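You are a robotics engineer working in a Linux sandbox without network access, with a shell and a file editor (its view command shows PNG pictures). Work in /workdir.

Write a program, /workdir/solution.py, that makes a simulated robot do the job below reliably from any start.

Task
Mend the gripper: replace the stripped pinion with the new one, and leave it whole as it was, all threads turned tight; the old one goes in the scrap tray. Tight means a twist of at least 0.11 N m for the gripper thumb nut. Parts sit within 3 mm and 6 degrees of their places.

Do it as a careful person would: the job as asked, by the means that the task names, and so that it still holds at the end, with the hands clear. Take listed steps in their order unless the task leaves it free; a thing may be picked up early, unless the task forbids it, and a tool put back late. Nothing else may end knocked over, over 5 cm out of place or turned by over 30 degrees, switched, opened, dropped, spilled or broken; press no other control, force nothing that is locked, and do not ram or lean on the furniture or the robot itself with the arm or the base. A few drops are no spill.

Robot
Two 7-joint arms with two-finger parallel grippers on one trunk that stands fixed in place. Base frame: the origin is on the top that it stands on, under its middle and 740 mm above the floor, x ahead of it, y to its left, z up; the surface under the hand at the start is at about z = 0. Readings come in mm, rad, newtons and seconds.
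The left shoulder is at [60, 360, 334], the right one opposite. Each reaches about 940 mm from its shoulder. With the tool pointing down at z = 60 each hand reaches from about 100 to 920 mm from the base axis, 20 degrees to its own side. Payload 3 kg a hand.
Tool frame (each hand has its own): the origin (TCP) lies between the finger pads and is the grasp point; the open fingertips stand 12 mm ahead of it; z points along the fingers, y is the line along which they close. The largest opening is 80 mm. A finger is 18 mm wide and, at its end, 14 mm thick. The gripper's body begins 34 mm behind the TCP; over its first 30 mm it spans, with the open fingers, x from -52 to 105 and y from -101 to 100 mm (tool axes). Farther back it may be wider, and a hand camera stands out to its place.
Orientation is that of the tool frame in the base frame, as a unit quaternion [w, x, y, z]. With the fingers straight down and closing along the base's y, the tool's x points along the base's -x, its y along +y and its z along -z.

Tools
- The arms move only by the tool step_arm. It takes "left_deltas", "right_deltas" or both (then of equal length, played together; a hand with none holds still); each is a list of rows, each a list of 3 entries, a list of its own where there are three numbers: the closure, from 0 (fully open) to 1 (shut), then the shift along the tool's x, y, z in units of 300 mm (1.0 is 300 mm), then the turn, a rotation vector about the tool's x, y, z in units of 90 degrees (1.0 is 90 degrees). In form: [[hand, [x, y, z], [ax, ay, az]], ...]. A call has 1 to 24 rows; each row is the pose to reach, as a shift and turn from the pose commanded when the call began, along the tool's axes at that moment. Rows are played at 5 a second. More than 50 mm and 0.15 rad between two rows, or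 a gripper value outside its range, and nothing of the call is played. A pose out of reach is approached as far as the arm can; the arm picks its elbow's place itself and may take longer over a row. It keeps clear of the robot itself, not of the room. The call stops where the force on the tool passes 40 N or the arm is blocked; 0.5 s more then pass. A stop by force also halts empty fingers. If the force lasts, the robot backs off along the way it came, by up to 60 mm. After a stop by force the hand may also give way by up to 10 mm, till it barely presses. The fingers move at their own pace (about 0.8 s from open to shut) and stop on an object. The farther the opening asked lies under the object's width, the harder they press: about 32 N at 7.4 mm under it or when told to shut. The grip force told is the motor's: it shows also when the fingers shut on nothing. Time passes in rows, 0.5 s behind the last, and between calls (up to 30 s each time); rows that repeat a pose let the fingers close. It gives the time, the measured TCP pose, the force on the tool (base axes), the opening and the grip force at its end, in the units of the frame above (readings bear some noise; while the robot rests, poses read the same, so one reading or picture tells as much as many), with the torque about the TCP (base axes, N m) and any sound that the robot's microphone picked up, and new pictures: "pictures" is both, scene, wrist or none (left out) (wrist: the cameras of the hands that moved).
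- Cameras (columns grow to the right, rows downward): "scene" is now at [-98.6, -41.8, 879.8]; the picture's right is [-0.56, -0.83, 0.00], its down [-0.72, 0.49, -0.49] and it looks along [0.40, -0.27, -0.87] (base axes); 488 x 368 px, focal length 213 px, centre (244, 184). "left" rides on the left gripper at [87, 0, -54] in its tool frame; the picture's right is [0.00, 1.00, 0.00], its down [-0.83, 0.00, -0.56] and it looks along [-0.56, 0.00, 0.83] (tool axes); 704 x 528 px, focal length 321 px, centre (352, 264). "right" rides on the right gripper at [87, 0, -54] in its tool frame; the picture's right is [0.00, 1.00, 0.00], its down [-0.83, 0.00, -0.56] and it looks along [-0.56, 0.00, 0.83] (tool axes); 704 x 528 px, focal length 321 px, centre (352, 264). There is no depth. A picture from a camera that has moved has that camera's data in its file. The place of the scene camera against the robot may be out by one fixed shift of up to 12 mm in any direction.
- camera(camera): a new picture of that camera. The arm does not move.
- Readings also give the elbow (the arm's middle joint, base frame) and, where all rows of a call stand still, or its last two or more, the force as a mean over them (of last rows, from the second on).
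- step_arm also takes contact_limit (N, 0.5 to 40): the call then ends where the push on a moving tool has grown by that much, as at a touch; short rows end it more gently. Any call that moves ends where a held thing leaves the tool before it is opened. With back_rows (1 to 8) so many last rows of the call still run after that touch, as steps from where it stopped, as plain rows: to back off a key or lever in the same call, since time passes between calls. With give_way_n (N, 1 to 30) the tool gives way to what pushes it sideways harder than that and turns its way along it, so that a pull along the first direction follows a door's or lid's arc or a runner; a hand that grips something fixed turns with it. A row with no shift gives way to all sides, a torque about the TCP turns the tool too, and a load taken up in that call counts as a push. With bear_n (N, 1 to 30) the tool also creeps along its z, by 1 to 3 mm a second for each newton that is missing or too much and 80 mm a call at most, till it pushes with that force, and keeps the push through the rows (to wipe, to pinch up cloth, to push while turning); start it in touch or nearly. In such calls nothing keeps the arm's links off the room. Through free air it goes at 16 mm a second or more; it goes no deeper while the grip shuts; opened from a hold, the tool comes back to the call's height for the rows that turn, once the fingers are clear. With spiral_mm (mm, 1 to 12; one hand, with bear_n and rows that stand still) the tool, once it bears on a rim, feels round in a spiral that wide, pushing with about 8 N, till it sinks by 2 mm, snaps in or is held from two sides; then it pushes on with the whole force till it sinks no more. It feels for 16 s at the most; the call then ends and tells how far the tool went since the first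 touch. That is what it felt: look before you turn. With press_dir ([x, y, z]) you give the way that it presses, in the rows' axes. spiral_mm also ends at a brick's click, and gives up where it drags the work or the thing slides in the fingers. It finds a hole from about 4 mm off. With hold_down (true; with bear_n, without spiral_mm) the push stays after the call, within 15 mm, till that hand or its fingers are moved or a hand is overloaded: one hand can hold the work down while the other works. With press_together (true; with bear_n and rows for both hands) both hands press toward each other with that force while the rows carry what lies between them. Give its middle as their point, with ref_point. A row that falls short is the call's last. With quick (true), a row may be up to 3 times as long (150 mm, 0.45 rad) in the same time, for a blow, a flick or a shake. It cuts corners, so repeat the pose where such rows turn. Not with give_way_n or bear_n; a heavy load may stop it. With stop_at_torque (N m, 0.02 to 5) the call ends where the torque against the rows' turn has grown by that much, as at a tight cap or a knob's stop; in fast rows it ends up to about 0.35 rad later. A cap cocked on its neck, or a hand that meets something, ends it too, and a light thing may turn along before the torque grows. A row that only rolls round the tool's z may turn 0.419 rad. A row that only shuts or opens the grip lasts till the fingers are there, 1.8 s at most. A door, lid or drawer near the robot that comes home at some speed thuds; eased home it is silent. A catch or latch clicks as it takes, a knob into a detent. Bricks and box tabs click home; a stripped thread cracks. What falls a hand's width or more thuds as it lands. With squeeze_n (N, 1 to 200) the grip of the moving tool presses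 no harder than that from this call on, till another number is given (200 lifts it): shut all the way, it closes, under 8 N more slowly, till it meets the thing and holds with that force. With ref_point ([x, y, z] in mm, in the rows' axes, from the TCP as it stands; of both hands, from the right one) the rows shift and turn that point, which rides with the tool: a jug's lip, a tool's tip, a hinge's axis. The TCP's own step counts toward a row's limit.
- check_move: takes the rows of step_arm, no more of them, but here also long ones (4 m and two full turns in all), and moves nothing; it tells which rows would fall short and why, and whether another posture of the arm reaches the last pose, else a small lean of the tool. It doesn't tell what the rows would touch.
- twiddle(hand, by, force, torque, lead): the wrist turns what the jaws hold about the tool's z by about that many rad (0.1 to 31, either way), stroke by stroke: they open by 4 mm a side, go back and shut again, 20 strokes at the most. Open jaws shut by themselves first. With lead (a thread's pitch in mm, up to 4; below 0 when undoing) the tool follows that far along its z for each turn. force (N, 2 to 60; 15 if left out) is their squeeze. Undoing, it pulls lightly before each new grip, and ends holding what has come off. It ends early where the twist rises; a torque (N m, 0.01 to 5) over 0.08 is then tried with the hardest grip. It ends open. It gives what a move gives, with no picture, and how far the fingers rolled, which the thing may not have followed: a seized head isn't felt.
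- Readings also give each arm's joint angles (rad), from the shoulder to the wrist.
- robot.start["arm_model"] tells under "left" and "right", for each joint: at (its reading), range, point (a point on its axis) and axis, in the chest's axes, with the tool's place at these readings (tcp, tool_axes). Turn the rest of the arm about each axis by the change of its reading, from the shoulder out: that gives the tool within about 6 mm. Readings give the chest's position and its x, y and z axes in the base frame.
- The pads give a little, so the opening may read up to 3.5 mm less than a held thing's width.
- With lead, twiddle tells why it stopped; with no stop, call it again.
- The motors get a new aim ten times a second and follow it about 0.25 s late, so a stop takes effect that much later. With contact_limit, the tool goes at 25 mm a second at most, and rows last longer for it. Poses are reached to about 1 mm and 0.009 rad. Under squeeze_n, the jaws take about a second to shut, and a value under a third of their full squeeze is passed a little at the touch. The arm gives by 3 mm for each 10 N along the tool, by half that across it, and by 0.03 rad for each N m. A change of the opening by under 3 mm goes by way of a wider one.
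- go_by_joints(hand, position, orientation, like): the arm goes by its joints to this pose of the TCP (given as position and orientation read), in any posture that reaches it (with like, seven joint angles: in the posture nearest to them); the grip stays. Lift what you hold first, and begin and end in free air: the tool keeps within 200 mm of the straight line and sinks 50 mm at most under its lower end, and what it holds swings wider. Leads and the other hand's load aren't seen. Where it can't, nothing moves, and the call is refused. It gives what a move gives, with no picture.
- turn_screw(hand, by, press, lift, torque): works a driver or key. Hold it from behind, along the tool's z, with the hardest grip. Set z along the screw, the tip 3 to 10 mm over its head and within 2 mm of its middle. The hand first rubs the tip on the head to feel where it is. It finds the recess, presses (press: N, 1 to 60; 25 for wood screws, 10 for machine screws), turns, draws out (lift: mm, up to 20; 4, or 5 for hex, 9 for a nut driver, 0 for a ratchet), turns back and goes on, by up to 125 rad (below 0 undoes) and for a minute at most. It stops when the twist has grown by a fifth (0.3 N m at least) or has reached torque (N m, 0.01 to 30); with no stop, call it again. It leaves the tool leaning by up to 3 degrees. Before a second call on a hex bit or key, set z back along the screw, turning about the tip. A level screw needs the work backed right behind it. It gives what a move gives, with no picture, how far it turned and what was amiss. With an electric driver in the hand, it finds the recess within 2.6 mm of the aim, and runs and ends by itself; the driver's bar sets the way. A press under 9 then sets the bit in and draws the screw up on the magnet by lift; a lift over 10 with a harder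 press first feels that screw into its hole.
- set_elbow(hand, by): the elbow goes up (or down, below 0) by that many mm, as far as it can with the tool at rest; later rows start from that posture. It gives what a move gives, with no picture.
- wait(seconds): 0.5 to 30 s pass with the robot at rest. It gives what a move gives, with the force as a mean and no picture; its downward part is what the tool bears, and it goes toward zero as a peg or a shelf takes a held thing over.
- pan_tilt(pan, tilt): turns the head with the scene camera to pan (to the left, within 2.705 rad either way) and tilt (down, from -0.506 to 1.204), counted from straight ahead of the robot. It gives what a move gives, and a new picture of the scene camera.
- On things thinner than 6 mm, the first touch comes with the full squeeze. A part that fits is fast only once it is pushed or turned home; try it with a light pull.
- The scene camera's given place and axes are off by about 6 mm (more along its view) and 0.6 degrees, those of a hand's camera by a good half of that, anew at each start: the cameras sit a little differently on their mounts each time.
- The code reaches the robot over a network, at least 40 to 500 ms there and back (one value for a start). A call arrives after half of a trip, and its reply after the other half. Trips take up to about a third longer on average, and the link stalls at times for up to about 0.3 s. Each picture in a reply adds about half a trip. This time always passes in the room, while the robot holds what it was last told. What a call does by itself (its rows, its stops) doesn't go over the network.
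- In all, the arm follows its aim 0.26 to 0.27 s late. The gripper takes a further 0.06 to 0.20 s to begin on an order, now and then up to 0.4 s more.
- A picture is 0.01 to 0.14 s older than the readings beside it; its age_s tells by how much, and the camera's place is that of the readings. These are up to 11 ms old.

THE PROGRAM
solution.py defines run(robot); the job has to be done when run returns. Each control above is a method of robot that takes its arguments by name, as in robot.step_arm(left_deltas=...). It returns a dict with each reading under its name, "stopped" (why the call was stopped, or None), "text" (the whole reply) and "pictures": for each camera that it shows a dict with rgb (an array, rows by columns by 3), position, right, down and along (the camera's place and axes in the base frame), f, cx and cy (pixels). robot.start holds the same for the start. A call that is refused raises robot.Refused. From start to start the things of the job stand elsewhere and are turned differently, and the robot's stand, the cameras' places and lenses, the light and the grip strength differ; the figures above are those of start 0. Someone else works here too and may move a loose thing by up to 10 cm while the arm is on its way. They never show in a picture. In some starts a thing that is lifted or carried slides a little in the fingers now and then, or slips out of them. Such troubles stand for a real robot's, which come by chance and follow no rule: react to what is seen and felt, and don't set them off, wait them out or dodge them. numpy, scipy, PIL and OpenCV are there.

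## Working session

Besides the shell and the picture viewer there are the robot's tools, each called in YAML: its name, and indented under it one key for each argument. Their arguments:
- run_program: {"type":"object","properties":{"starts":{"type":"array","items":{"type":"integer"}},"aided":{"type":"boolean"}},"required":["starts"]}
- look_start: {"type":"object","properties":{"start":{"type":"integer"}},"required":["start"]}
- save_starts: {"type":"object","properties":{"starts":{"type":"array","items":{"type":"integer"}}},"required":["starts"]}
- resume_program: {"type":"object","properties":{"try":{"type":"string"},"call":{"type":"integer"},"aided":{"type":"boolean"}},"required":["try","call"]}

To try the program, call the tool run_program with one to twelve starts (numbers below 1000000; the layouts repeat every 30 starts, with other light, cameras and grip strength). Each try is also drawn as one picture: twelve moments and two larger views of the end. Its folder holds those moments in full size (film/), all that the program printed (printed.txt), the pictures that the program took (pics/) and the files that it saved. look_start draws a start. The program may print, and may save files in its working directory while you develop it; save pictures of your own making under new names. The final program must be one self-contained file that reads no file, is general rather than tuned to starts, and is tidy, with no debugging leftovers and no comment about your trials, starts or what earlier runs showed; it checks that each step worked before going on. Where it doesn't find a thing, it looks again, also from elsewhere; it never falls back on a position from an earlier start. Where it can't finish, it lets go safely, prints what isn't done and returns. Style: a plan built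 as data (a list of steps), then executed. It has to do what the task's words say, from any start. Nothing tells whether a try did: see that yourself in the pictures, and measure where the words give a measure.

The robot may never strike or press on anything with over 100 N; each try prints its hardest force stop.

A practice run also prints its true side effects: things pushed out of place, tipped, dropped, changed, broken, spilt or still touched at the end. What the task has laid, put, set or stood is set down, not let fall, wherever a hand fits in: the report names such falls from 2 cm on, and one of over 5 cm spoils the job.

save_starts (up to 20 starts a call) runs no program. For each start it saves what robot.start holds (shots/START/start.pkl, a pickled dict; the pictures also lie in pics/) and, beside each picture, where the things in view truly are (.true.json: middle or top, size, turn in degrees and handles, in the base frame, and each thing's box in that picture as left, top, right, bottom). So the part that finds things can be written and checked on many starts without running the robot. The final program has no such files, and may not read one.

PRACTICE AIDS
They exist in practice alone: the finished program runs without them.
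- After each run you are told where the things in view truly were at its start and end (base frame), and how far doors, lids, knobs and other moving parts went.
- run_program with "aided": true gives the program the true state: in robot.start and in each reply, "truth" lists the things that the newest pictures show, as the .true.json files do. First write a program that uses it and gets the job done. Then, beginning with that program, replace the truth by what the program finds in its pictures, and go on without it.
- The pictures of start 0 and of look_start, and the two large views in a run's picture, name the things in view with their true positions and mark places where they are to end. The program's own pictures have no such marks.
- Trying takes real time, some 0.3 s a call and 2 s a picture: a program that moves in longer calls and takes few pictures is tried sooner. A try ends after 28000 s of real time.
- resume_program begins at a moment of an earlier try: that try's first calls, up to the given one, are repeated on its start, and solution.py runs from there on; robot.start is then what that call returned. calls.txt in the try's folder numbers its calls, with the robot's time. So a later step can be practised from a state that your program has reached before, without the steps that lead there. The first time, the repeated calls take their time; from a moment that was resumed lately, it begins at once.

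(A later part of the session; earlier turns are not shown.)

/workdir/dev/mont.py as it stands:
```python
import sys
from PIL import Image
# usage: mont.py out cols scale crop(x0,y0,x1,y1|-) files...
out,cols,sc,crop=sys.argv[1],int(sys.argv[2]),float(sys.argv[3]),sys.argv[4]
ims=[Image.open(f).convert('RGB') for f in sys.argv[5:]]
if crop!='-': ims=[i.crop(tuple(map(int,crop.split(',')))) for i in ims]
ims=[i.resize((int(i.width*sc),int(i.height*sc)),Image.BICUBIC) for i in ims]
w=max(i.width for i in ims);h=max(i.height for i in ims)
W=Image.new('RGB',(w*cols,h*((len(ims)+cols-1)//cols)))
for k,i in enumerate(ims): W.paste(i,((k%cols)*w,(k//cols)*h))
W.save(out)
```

```bash
cd /workdir; for s in 8 18 23; do echo "== $s"; cat runs/013_start$s/out.txt | cut -c1-170; done
```

```text
== 8
air 0.02 False 0.8
air 0.04 False 0.8
air 0.06 False 0.8
air 0.09 False 0.8
d 8 th 0.08 press 19.3 grip 34.4 -> torque grew by t turn 3 F 0.6 T -0.03 z 73.8 housing -79.0 rel -4.0 
d 8 th 0.12 press 17.2 grip 34.0 -> torque grew by t turn 4 F 2.0 T 0.06 z 73.7 housing -76.0 rel -12.0 
d 8 th 0.16 press 17.6 grip 34.2 -> torque grew by t turn 3 F 0.2 T 0.05 z 73.5 housing -72.0 rel -19.0 
d 8 th 0.2 press 18.8 grip 34.0 -> torque grew by t turn 3 F 1.9 T 0.01 z 73.3 housing -69.0 rel -25.0 
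d 8 th 0.25 press 15.4 grip 33.9 ->  turn 34 F 14.1 T 0.13 z 73.1 housing -103.0 rel -26.0 
d 8 th 0.3 press 17.9 grip 33.9 ->  turn 34 F 14.4 T 0.12 z 73.1 housing -133.0 rel -27.0 
d 8 th 0.4 press 18.5 grip 34.2 ->  turn 34 F 13.7 T 0.24 z 73.2 housing -164.0 rel -27.0 
WALK tight [-1.01  2.11] 7.5 0.25 [(169.0, [55.0, 71.0]), (-164.0, [55.0, 71.0])]
d 12 th 0.08 press 0.2 grip 26.3 ->  turn 34 F -0.5 T 0.03 z 61.5 housing -164.0 rel -27.0 
d 12 th 0.12 press 0.0 grip 26.7 ->  turn 35 F -0.8 T -0.02 z 61.2 housing -164.0 rel -27.0 
d 12 th 0.16 press -0.1 grip 27.0 ->  turn 34 F 0.1 T 0.0 z 61.5 housing -164.0 rel -27.0 
d 12 th 0.2 press -0.4 grip 26.1 ->  turn 35 F -0.5 T 0.0 z 61.5 housing -164.0 rel -27.0 
d 12 th 0.25 press -0.4 grip 26.7 ->  turn 34 F 0.0 T 0.01 z 61.4 housing -164.0 rel -27.0 
d 12 th 0.3 press -0.5 grip 26.9 ->  turn 35 F -0.1 T -0.03 z 61.5 housing -164.0 rel -27.0 
d 12 th 0.4 press -0.1 grip 26.5 ->  turn 35 F 0.4 T -0.02 z 61.4 housing -164.0 rel -27.0 
WALK tight [-0.07  0.26] 0.2 0.25 [(169.0, [55.0, 71.0]), (-164.0, [55.0, 71.0])]
== 18
air 0.02 False 0.8
air 0.04 False 0.81
air 0.06 False 0.8
air 0.09 False 0.8
d 8 th 0.08 press 18.7 grip 35.6 -> torque grew by t turn 3 F 0.5 T 0.03 z 73.2 housing -76.0 rel -7.0 
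d 8 th 0.12 press 18.5 grip 35.6 -> torque grew by t turn 6 F 0.2 T 0.1 z 72.9 housing -73.0 rel -16.0 
d 8 th 0.16 press 19.2 grip 35.6 -> torque grew by t turn 1 F 0.8 T 0.06 z 73.8 housing -69.0 rel -20.0 
d 8 th 0.2 press 13.6 grip 36.1 -> torque grew by t turn 8 F 1.7 T 0.04 z 72.6 housing -72.0 rel -24.0 
d 8 th 0.25 press 14.2 grip 36.3 ->  turn 34 F 17.2 T 0.2 z 72.3 housing -105.0 rel -25.0 
d 8 th 0.3 press 19.7 grip 36.5 ->  turn 34 F 15.7 T 0.16 z 72.1 housing -138.0 rel -26.0 
d 8 th 0.4 press 18.7 grip 36.0 ->  turn 34 F 16.6 T 0.21 z 72.0 housing -163.0 rel -29.0 
WALK tight [-0.79  1.02] 6.2 0.19 [(168.0, [55.0, 71.0]), (-163.0, [55.0, 71.0])]
d 12 th 0.08 press -0.2 grip 28.2 ->  turn 35 F 0.3 T 0.02 z 61.6 housing -163.0 rel -29.0 
d 12 th 0.12 press -0.2 grip 27.2 ->  turn 35 F 0.3 T 0.01 z 61.5 housing -163.0 rel -29.0 
d 12 th 0.16 press -0.1 grip 28.2 ->  turn 35 F -0.1 T -0.01 z 61.2 housing -163.0 rel -29.0 
d 12 th 0.2 press 0.0 grip 28.4 ->  turn 35 F -0.4 T -0.01 z 61.3 housing -163.0 rel -29.0 
d 12 th 0.25 press -0.7 grip 28.0 ->  turn 35 F 0.2 T -0.01 z 62.0 housing -163.0 rel -29.0 
d 12 th 0.3 press 0.4 grip 27.5 ->  turn 35 F 0.3 T -0.02 z 61.9 housing -163.0 rel -29.0 
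d 12 th 0.4 press -0.2 grip 28.0 ->  turn 35 F 0.1 T -0.01 z 61.7 housing -163.0 rel -29.0 
WALK tight [0.19 0.31] 0.1 0.2 [(168.0, [55.0, 71.0]), (-163.0, [55.0, 71.0])]
== 23
air 0.02 False 0.81
air 0.04 False 0.8
air 0.06 False 0.8
air 0.09 False 0.8
d 8 th 0.08 press 17.2 grip 23.4 -> torque grew by t turn 4 F -1.0 T 0.0 z 72.3 housing -52.0 rel -4.0 
d 8 th 0.12 press 17.6 grip 23.0 -> torque grew by t turn 22 F -0.6 T 0.13 z 71.8 housing -48.0 rel -15.0 
d 8 th 0.16 press 17.3 grip 23.0 ->  turn 34 F 13.2 T 0.11 z 70.7 housing -62.0 rel -19.0 
d 8 th 0.2 press 17.6 grip 23.0 -> torque grew by t turn 26 F 2.0 T 0.02 z 71.4 housing -74.0 rel -21.0 
d 8 th 0.25 press 17.3 grip 23.0 ->  turn 34 F 10.3 T 0.14 z 71.0 housing -94.0 rel -21.0 
d 8 th 0.3 press 17.4 grip 23.1 ->  turn 34 F 11.2 T 0.06 z 70.9 housing -112.0 rel -22.0 
d 8 th 0.4 press 15.8 grip 22.6 ->  turn 34 F 13.9 T 0.19 z 72.2 housing -137.0 rel -24.0 
WALK tight [-13.07 -12.63] 24.2 0.04 [(-162.0, [55.0, 71.0]), (-138.0, [55.0, 71.0])]
d 12 th 0.08 press -0.3 grip 17.8 ->  turn 34 F 0.9 T -0.01 z 61.8 housing -138.0 rel -24.0 
d 12 th 0.12 press -0.8 grip 17.9 ->  turn 34 F 0.3 T 0.02 z 62.1 housing -138.0 rel -24.0 
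d 12 th 0.16 press 0.0 grip 18.3 ->  turn 34 F 0.4 T 0.04 z 61.6 housing -138.0 rel -24.0 
d 12 th 0.2 press 0.2 grip 18.2 ->  turn 34 F 0.3 T 0.01 z 61.9 housing -138.0 rel -24.0 
d 12 th 0.25 press 0.7 grip 18.0 ->  turn 35 F -0.3 T -0.01 z 61.2 housing -138.0 rel -24.0 
d 12 th 0.3 press -0.2 grip 17.7 ->  turn 34 F 0.1 T 0.04 z 60.9 housing -138.0 rel -24.0 
d 12 th 0.4 press -0.1 grip 17.6 ->  turn 34 F -0.2 T -0.02 z 62.1 housing -138.0 rel -24.0 
WALK tight [ 8.87 19.85] -15.6 0.16 [(-162.0, [55.0, 71.0]), (-138.0, [55.0, 71.0])]
```

```bash
cd /workdir; ls runs/012_start4/film | head -20; python3 dev/mont.py /tmp/m1.png 6 0.58 - $(for s in $(seq 0 29); do echo shots/$s/pics/000_scene.png; done)
```

```text
00_0s.png
01_17s.png
02_34s.png
03_49s.png
04_65s.png
05_85s.png
06_96s.png
07_116s.png
08_136s.png
09_159s.png
10_187s.png
11_219s.png
```

View /tmp/m1.png

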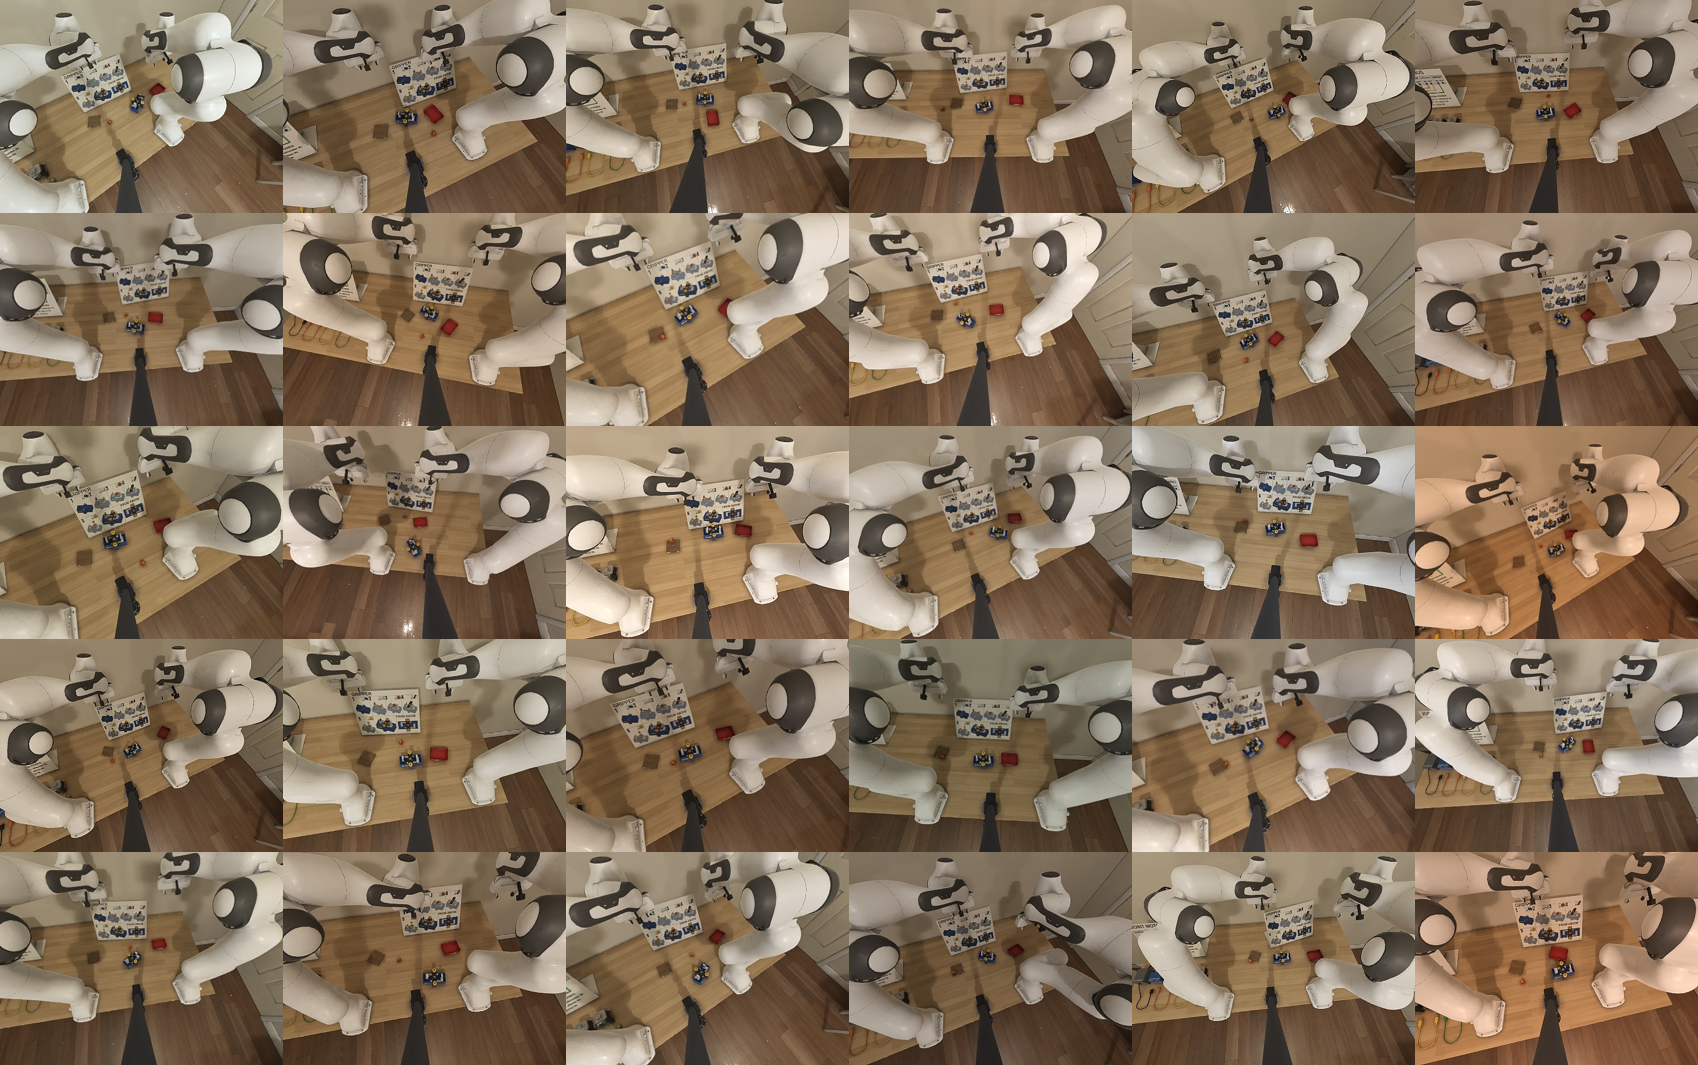

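View /workdir/runs/012_start4/film.png

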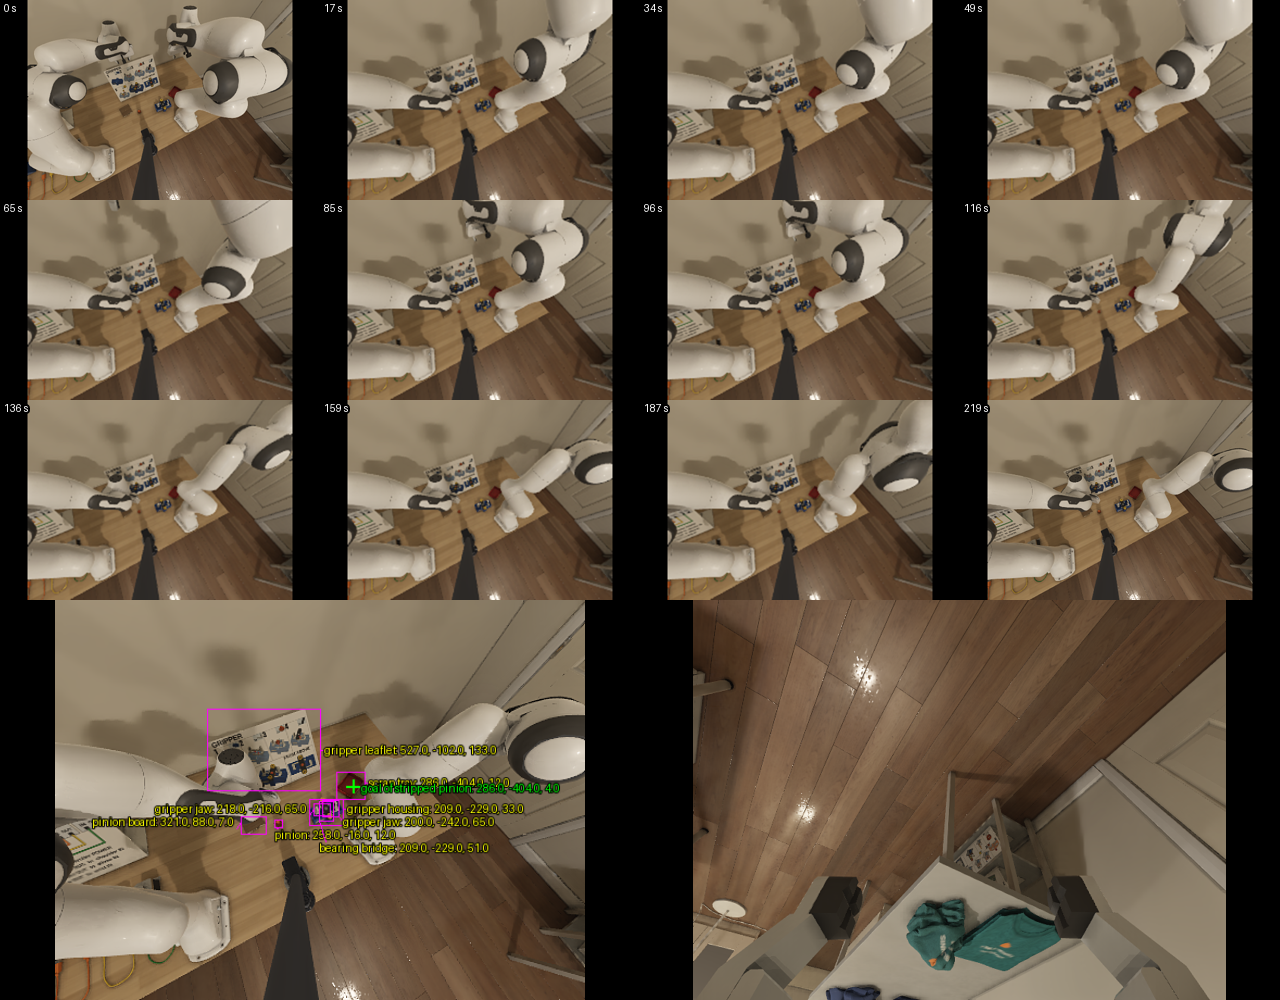

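```bash
cd /workdir/dev; cat vis.py
```

```text
import cv2
import numpy as np
from scipy.ndimage import gaussian_filter1d, map_coordinates
from scipy.optimize import least_squares
from scipy.spatial.transform import Rotation

PI = np.pi

def frame(position=(0, 0, 0), turn=(0, 0, 0)):
    m = np.eye(4)
    m[:3, :3] = Rotation.from_rotvec(turn).as_matrix()
    m[:3, 3] = position
    return m

def flat(x, y, z, yaw=0.0):
    return frame((x, y, z), (0, 0, yaw))

def carry(pose, points):
    return np.asarray(points, float) @ pose[:3, :3].T + pose[:3, 3]

def circle(radius, x=0.0, y=0.0, n=24):
    a = np.arange(n) * 2 * PI / n
    return np.c_[x + radius * np.cos(a), y + radius * np.sin(a)]

def oblong(hx, hy, corner=0.0, x=0.0, y=0.0):
    arc = np.linspace(0, PI / 2, 5) if corner else np.zeros(1)
    return np.vstack([np.c_[x + sx * (hx - corner) + corner * np.cos(arc + k * PI / 2),
                            y + sy * (hy - corner) + corner * np.sin(arc + k * PI / 2)]
                      for k, (sx, sy) in enumerate(((1, 1), (-1, 1), (-1, -1), (1, -1)))])

def prism(outline, low, high, upper=None):
    upper = outline if upper is None else upper
    return np.stack([np.c_[outline, np.full(len(outline), low)], np.c_[upper, np.full(len(upper), high)]])

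def along_edges(edges, spacing):
    points, tangents = [], []
    for a, b in edges:
        length = np.linalg.norm(b - a)
        n = int(np.ceil(length / spacing))
        points += [a + (b - a) * (i + 0.5) / n for i in range(n)]
        tangents += [(b - a) / length] * n
    return np.array(points), np.array(tangents)

def loop(ring):
    return list(zip(ring, np.roll(ring, 1, 0)))

class Shape:
    def __init__(self, colour, solids, bores=(), spacing=1.5, rims=()):
        self.colour, self.solids, self.bores = colour, solids, bores
        self.points, self.tangents = along_edges([e for low, high in [*solids, *bores] for e in [*zip(low, high), *loop(low), *loop(high)]], spacing)
        self.rims = along_edges(rims, spacing) if len(rims) else None

def pinion(colour, tip=17.5, root=12.2, wt=.9, wr=2.4, h=10, hub=8, top=24.5, low=0):
    tooth = np.array([[root-.5, -wr], [tip, -wt], [tip, wt], [root-.5, wr]])
    teeth = [carry(flat(0, 0, 0, k * PI / 6), prism(tooth, low, h)) for k in range(12)]
    return Shape(colour, [prism(circle(root), low, h), prism(circle(hub), h, top), *teeth], spacing=1.2)

def sample(image, pixels, order=1):
    return map_coordinates(image, [pixels[..., 1], pixels[..., 0]], order=order, mode='constant')

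def soft(x):
    return np.clip(x, -1, 1)

class View:
    FINE = 3
    def __init__(self, picture, mount=np.eye(4), fingers=()):
        axes = Rotation.from_matrix(np.c_[picture['right'], picture['down'], picture['along']])
        self.given = frame(picture['position'], axes.as_rotvec())
        self.pose = self.given @ mount
        self.f, self.centre = picture['f'], np.array([picture['cx'], picture['cy']]) - 0.5
        self.rgb = picture['rgb']
        log = np.log(cv2.GaussianBlur(picture['rgb'].astype(np.float32), (0, 0), 0.8) + 6)
        tints = np.stack([log[..., 0] - log[..., 1], log[..., 1] - log[..., 2], log[..., 1]])
        wood = (abs(tints[0] - 0.23) < 0.12) & (abs(tints[1] - 0.38) < 0.2)
        self.red, self.warm, self.light = tints - np.median(tints[:, wood], 1)[:, None, None]
        self.size = self.red.shape
        self.fingers = self.draw(fingers)[1::3, 1::3] > 0
        self.cache = {}

    def project(self, points, pose=None):
        d = carry(np.linalg.inv(self.pose if pose is None else pose), points)
        return self.centre + self.f * d[..., :2] / np.maximum(d[..., 2:], 1)

    def on_level(self, pixels, z):
        pixels = np.asarray(pixels, float)
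        rays = np.concatenate([(pixels - self.centre) / self.f, np.ones_like(pixels[..., :1])], -1) @ self.pose[:3, :3].T
        return self.pose[:3, 3] + rays * (z - self.pose[2, 3]) / np.minimum(rays[..., 2:], -1e-3)

    def draw(self, solids, bores=()):
        mask = np.zeros((self.size[0] * self.FINE, self.size[1] * self.FINE), np.uint8)
        def hull(points):
            return cv2.convexHull((self.project(points.reshape(-1, 3)) * self.FINE + 1).astype(np.float32))
        for solid in solids:
            cv2.fillConvexPoly(mask, np.int32(np.round(hull(solid))), 1)
        for low, high in bores:
            area, clear = cv2.intersectConvexConvex(hull(low), hull(high))
            if area > 0:
                cv2.fillConvexPoly(mask, np.int32(np.round(clear)), 0)
        return mask

    def evidence(self, colour):
        red, warm, light = self.red, self.warm, self.light
        cool = -red - warm
        limits = {'yellow': ((warm - 0.25) / 0.12, (0.25 - red) / 0.1),
                  'orange': ((red - 0.24) / 0.1, (warm + 0.02) / 0.08),
                  'red': ((red - 0.42) / 0.15, (0.02 - warm) / 0.08),
                  'blue': ((cool - np.clip(cool, 0.3, 0.8)) / 0.2,),
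                  'grey': ((cool - 0.2) / 0.1, (0.8 - cool) / 0.15),
                  'black': ((cool - 0.2) / 0.1, (0.8 - cool) / 0.15, (-0.5 - light) / 0.2)}[colour]
        return np.clip(np.min(limits, 0), -1, 1) * ~self.fingers

    def outline(self, shape, pose, reach):
        on_rims = shape.rims is not None and reach <= 3
        points, tangents = shape.rims if on_rims else (shape.points, shape.tangents)
        at = self.project(carry(pose, points))
        along = self.project(carry(pose, points + 0.1 * tangents)) - at
        normal = along[:, ::-1] * (1, -1) / (np.linalg.norm(along, axis=1)[:, None] + 1e-9)
        keep = sample(~self.fingers, at, 0) > 0
        if not on_rims:
            mask = self.draw([carry(pose, s) for s in shape.solids], [carry(pose, b) for b in shape.bores])
            inner, outer = (sample(mask, (at + s * normal) * self.FINE + 1, 0).astype(int) for s in (-0.4, 0.4))
            keep &= inner != outer
            normal *= (inner - outer)[:, None]
        points, at, normal = points[keep], at[keep], normal[keep]
        steps = np.arange(-reach - 2, reach + 2.01, 0.25)
        across = at[:, None] + steps[:, None] * normal[:, None]
        if shape.colour not in self.cache:
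            self.cache[shape.colour] = self.evidence(shape.colour)
        evidence = sample(self.cache[shape.colour], across)
        slope = sum(gaussian_filter1d(sample(self.rgb[..., c].astype(np.float32), across), 2.5, order=1) ** 2 for c in range(3))
        if on_rims:
            peak = (slope[:, 8:-8] >= slope[:, 7:-9]) & (slope[:, 8:-8] > slope[:, 9:-7]) & (slope[:, 8:-8] > 1)
            score = peak * slope[:, 8:-8] ** 0.5 * np.exp(-(steps[8:-8] / reach) ** 2) * (evidence.max(1, keepdims=True) > 0)
        else:
            total = np.cumsum(evidence, 1)
            inside, outside = (total[:, 8:-8] - total[:, :-16]) / 8, (total[:, 8:-8] - total[:, 16:]) / 8
            score = np.where(np.minimum(inside, outside) > 0.1, inside + outside + 0.5 - 0.5 * abs(steps[8:-8]) / reach, 0)
        rough = steps[8:-8][score.argmax(1)]
        weight = slope ** 2 * np.exp(-((steps - rough[:, None]) / (0.8 if on_rims else 1.5)) ** 4) + 1e-30
        offset = weight @ steps / weight.sum(1)
        found = score.max(1) > 0
        return points[found], normal[found], ((at * normal).sum(1) + offset)[found], len(points)

def fit(views, shape, pose, freedom, axes=None, calibrate=False, reaches=(12, 6, 3, 2, 2)):
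    axes = frame(pose[:3, 3]) if axes is None else axes
    spread = np.r_[freedom, np.array([4, 4, 4, 0.006, 0.006, 0.006]) * calibrate]
    free = np.flatnonzero(spread)
    rest = np.linalg.inv(axes) @ pose
    def unpack(x):
        v = np.zeros(12)
        v[free] = x * spread[free]
        return axes @ frame(v[:3], v[3:6]) @ rest, frame(v[6:9], v[9:])
    def misfit(x):
        part, mount = unpack(x)
        return np.concatenate([(v.project(carry(part, p), v.given @ mount if calibrate else None) * n).sum(1) - d
                               for v, (p, n, d, _) in zip(views, edges)])
    x = np.zeros(len(free))
    for reach in reaches:
        edges = [v.outline(shape, unpack(x)[0], reach) for v in views]
        scale = 0.25 * reach
        def cost(x):
            r = misfit(x)
            return np.r_[r / (1 + (r / scale) ** 2) ** 0.25 / 1.5, x]
        x = least_squares(cost, x, max_nfev=12).x
        if calibrate:
            for v in views:
                v.pose = v.given @ unpack(x)[1]
    r = misfit(x)
    return unpack(x)[0], (abs(r) < 1.2).sum() / max(sum(e[3] for e in edges), 20), dict(rms=r.std() if len(r) else 9, n=len(r), bias=np.median(r) if len(r) else 0, mount=unpack(x)[1])

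def yaw_of(p): return np.arctan2(p[1, 0], p[0, 0])
def overlay(v, shape, pose, scale=3, pad=25):
    m = v.draw([carry(pose, s) for s in shape.solids], [carry(pose, b) for b in shape.bores])
    im = cv2.resize(v.rgb, None, fx=3, fy=3, interpolation=cv2.INTER_CUBIC)
    im = np.clip(im * 1.4, 0, 255).astype(np.uint8)
    im[m > cv2.erode(m, np.ones((3, 3), np.uint8))] = (0, 255, 255)
    ys, xs = np.nonzero(m)
    return im[max(ys.min() - pad, 0):ys.max() + pad, max(xs.min() - pad, 0):xs.max() + pad]
def sheet(ims, cols, size=400, out='/tmp/m1.png'):
    W = np.zeros((size * ((len(ims) + cols - 1) // cols), size * cols, 3), np.uint8)
    for k, im in enumerate(ims):
        s = size / max(im.shape[:2]); im = cv2.resize(im, None, fx=s, fy=s, interpolation=cv2.INTER_AREA if s < 1 else cv2.INTER_CUBIC)[:size, :size]
        W[k // cols * size:k // cols * size + im.shape[0], k % cols * size:k % cols * size + im.shape[1]] = im
    cv2.imwrite(out, W[..., ::-1])
def dots(v, shape, pose, pad=12, k=6, reach=3):
    p,n,d,_=v.outline(shape,pose,reach); at=v.project(carry(pose,p)); e=at+n*(d-(at*n).sum(1))[:,None]
    al=v.project(carry(pose,shape.points)); lo=np.maximum(al.min(0)-pad,0).astype(int); hi=(al.max(0)+pad).astype(int)
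    im=cv2.resize(np.uint8(255*(v.rgb[lo[1]:hi[1],lo[0]:hi[0]]/255.)**.6),None,fx=k,fy=k,interpolation=cv2.INTER_CUBIC)
    im[cv2.resize(v.fingers[lo[1]:hi[1],lo[0]:hi[0]].astype(np.uint8),im.shape[1::-1])>0,2]+=40
    for a,b in zip(at,e):
        cv2.circle(im,tuple(np.int32((a-lo+.5)*k)),2,(0,255,255),-1); cv2.circle(im,tuple(np.int32((b-lo+.5)*k)),2,(255,0,255),-1)
    return im
```

```bash
cd /workdir/dev; cat shapes.py; echo ------; cat hand.py; echo ------; cat b.sh; echo -----; cat data.py; echo ----; cat mont.py; echo; cat ../layouts.py
```

```text
TOOTH = np.array([[12.2, -2.05], [14.5, -1.85], [17.3, -0.65], [17.3, 0.65], [14.5, 1.85], [12.2, 2.05]])
GEAR = [prism(circle(12.8), 1, 9.5), prism(circle(7.9), 9.5, 23), prism(circle(7.9), 23, 24.1, circle(6.8)),
        *(carry(flat(0, 0, 0, k * PI / 6), prism(TOOTH, 1, 9.5)) for k in range(12))]
NEW, OLD = Shape('orange', GEAR, spacing=1.2), Shape('grey', GEAR, spacing=1.2)
NUT = Shape('yellow', [prism(circle(7), 0, 5.5), prism(circle(11.85), 5.5, 15.2), prism(circle(11.85), 15.2, 15.9, circle(11.1))])
BRIDGE = Shape('black', [prism(oblong(50, 14, 6), 0.3, 7.7)], [prism(circle(r, x), 0.3, 7.7) for r, x in ((3.5, -40), (8.3, 0), (3.5, 40))], 2)
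HOUSING = Shape('blue', [prism(oblong(69.6, 30.5), 0.2, 47), prism(oblong(11.6, 49.5), 0.2, 47)], spacing=3)
def ring(outline,z): return loop(np.c_[outline,np.full(len(outline),z)])
HOUSING = Shape('blue', HOUSING.solids, spacing=3, rims=[*ring(oblong(69.8,30.6),47),*ring(oblong(66,25.4),47)])
NUTS = Shape('yellow', [carry(flat(0,y,55),s) for y in (-40,40) for s in NUT.solids], rims=[e for y in (-40,40) for e in ring(circle(4.85,y=y),71)])
NUTS0 = Shape('yellow', NUTS.solids)
------

def wrap(angle, period=2 * PI):
    return (angle + period / 2) % period - period / 2

def pointing(position, yaw, pitch=0.0):
    return flat(*position, yaw) @ frame(turn=(0, PI + pitch, 0))

def heading(pose):
    return np.arctan2(-pose[0, 1], pose[1, 1])

def raised(pose, dz):
    return frame((0, 0, dz)) @ pose

def rotvec(pose):
    return Rotation.from_matrix(pose[:3, :3]).as_rotvec()

class Hand:
    def __init__(self, robot, side):
        self.robot, self.side = robot, side
        self.sign = 1 if side == 'left' else -1
        self.base = np.array([60.0, 360.0 * self.sign])
        self.mount = np.eye(4)
        self.read(robot.start)
        self.aim, self.opening = self.pose.copy(), self.width

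    def read(self, reply):
        w, x, y, z = reply[self.side + '_orientation']
        self.pose = frame(reply[self.side + '_position'], Rotation.from_quat([x, y, z, w]).as_rotvec())
        self.width = reply[self.side + '_grip_width']
        self.reply = reply

    def mid_yaw(self, position):
        x, y = position[:2] - self.base
        return np.arctan2(y, x) - self.sign * PI / 4

    def yaw(self, pose):
        mid = self.mid_yaw(pose[:3, 3])
        return mid + wrap(heading(pose) - mid)

    def line(self, start, goal, pace=40.0):
        spin = self.yaw(goal) - self.yaw(start)
        lean = rotvec(np.linalg.inv(flat(0, 0, 0, spin) @ start) @ goal)
        a, b = start[:3, 3], goal[:3, 3]
        n = int(max(np.linalg.norm(b - a) / pace, (abs(spin) + np.linalg.norm(lean)) / 0.145)) + 1
        poses = []
        for t in np.arange(1, n + 1) / n:
            pose = flat(0, 0, 0, t * spin) @ start @ frame(turn=t * lean)
            pose[:3, 3] = a + t * (b - a)
            poses.append(pose)
        return poses

    def rows(self, path):
        steps = [(np.linalg.inv(self.aim) @ pose, opening) for pose, opening in path]
        return {self.side + '_deltas': [[float(np.clip(1 - opening / 80, 0, 1)), (step[:3, 3] / 300).tolist(), (rotvec(step) / (PI / 2)).tolist()] for step, opening in steps]}

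    def play(self, path, pictures='none', **options):
        for first in range(0, len(path), 24):
            part = path[first:first + 24]
            last = first + 24 >= len(path)
            self.read(self.robot.step_arm(**self.rows(part), pictures=pictures if last else 'none', **options))
            self.aim, self.opening = part[-1]
            if self.reply['stopped'] or 'bear_n' in options or 'out of reach' in self.reply['text']:
                self.aim = self.pose.copy()
            if self.reply['stopped']:
                break
        return self.reply['stopped']

    def go(self, goal=None, opening=None, pace=40.0, hold=0, **options):
        goal = self.aim if goal is None else goal
        opening = self.opening if opening is None else opening
        return self.play([(p, opening) for p in self.line(self.aim, goal, pace) + [goal] * hold], **options)

    def settle(self, goal, tol=.3):
        for _ in range(5):
            error = goal[:3, 3] - self.pose[:3, 3]
            if np.linalg.norm(error[:2]) < tol and abs(error[2]) < 1:
                break
            self.go(frame(0.7 * error) @ self.aim)

    def look(self, goal=None):
        self.go(goal, hold=1, pictures='wrist')
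        w = self.width / 2
        fingers = [carry(self.pose, s * np.array([1, k, 1])) for k in (1, -1) for s in (
            prism(oblong(10.5, 8, y=w + 7.5), -9, 13.5), prism(oblong(12, 14, y=w + 20), -40, -6, oblong(11, 8, y=w + 9)))]
        return View(self.reply['pictures'][self.side], self.mount, fingers)
------
#!/bin/bash
# build an experiment: b.sh file
cd /workdir/dev; (sed '/^def yaw_of/,$d' vis.py; cat shapes.py hand.py $1) > ../solution.py; cd ..; python3 -c "import solution"
-----
import pickle,numpy as np,glob
def load(d): return pickle.load(open(f'/workdir/runs/{d}/log.pkl','rb'))
def pic(r): return list(r['pictures'].values())[0]
def proj(p,X):
    d=np.asarray(X,float)-p['position']; z=d@p['along']
    return np.stack([p['cx']+p['f']*(d@p['right'])/z,p['cy']+p['f']*(d@p['down'])/z],-1)
def T(r,n): return [t for t in r['truth'] if t['name']==n]
S=(0,31,62,3,34,5,13,14,16,25)
----
import sys
from PIL import Image
# usage: mont.py out cols scale crop(x0,y0,x1,y1|-) files...
out,cols,sc,crop=sys.argv[1],int(sys.argv[2]),float(sys.argv[3]),sys.argv[4]
ims=[Image.open(f).convert('RGB') for f in sys.argv[5:]]
if crop!='-': ims=[i.crop(tuple(map(int,crop.split(',')))) for i in ims]
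ims=[i.resize((int(i.width*sc),int(i.height*sc)),Image.BICUBIC) for i in ims]
w=max(i.width for i in ims);h=max(i.height for i in ims)
W=Image.new('RGB',(w*cols,h*((len(ims)+cols-1)//cols)))
for k,i in enumerate(ims): W.paste(i,((k%cols)*w,(k//cols)*h))
W.save(out)

import json,pickle
for s in range(30):
    t=json.load(open(f'shots/{s}/pics/000_scene.true.json'))['things']
    d=pickle.load(open(f'shots/{s}/start.pkl','rb'))
    o=[]
    for x in t:
        if x['name'] in('gripper housing','pinion','scrap tray','pinion board','gripper leaflet'):
            o.append("%s(%d,%d,%d|%d)"%(x['name'].split()[-1][:4],*x['centre'],x['yaw']))
    print(s,' '.join(o),'L',[int(v) for v in d['left_position']],'R',[int(v) for v in d['right_position']], len(t))
```

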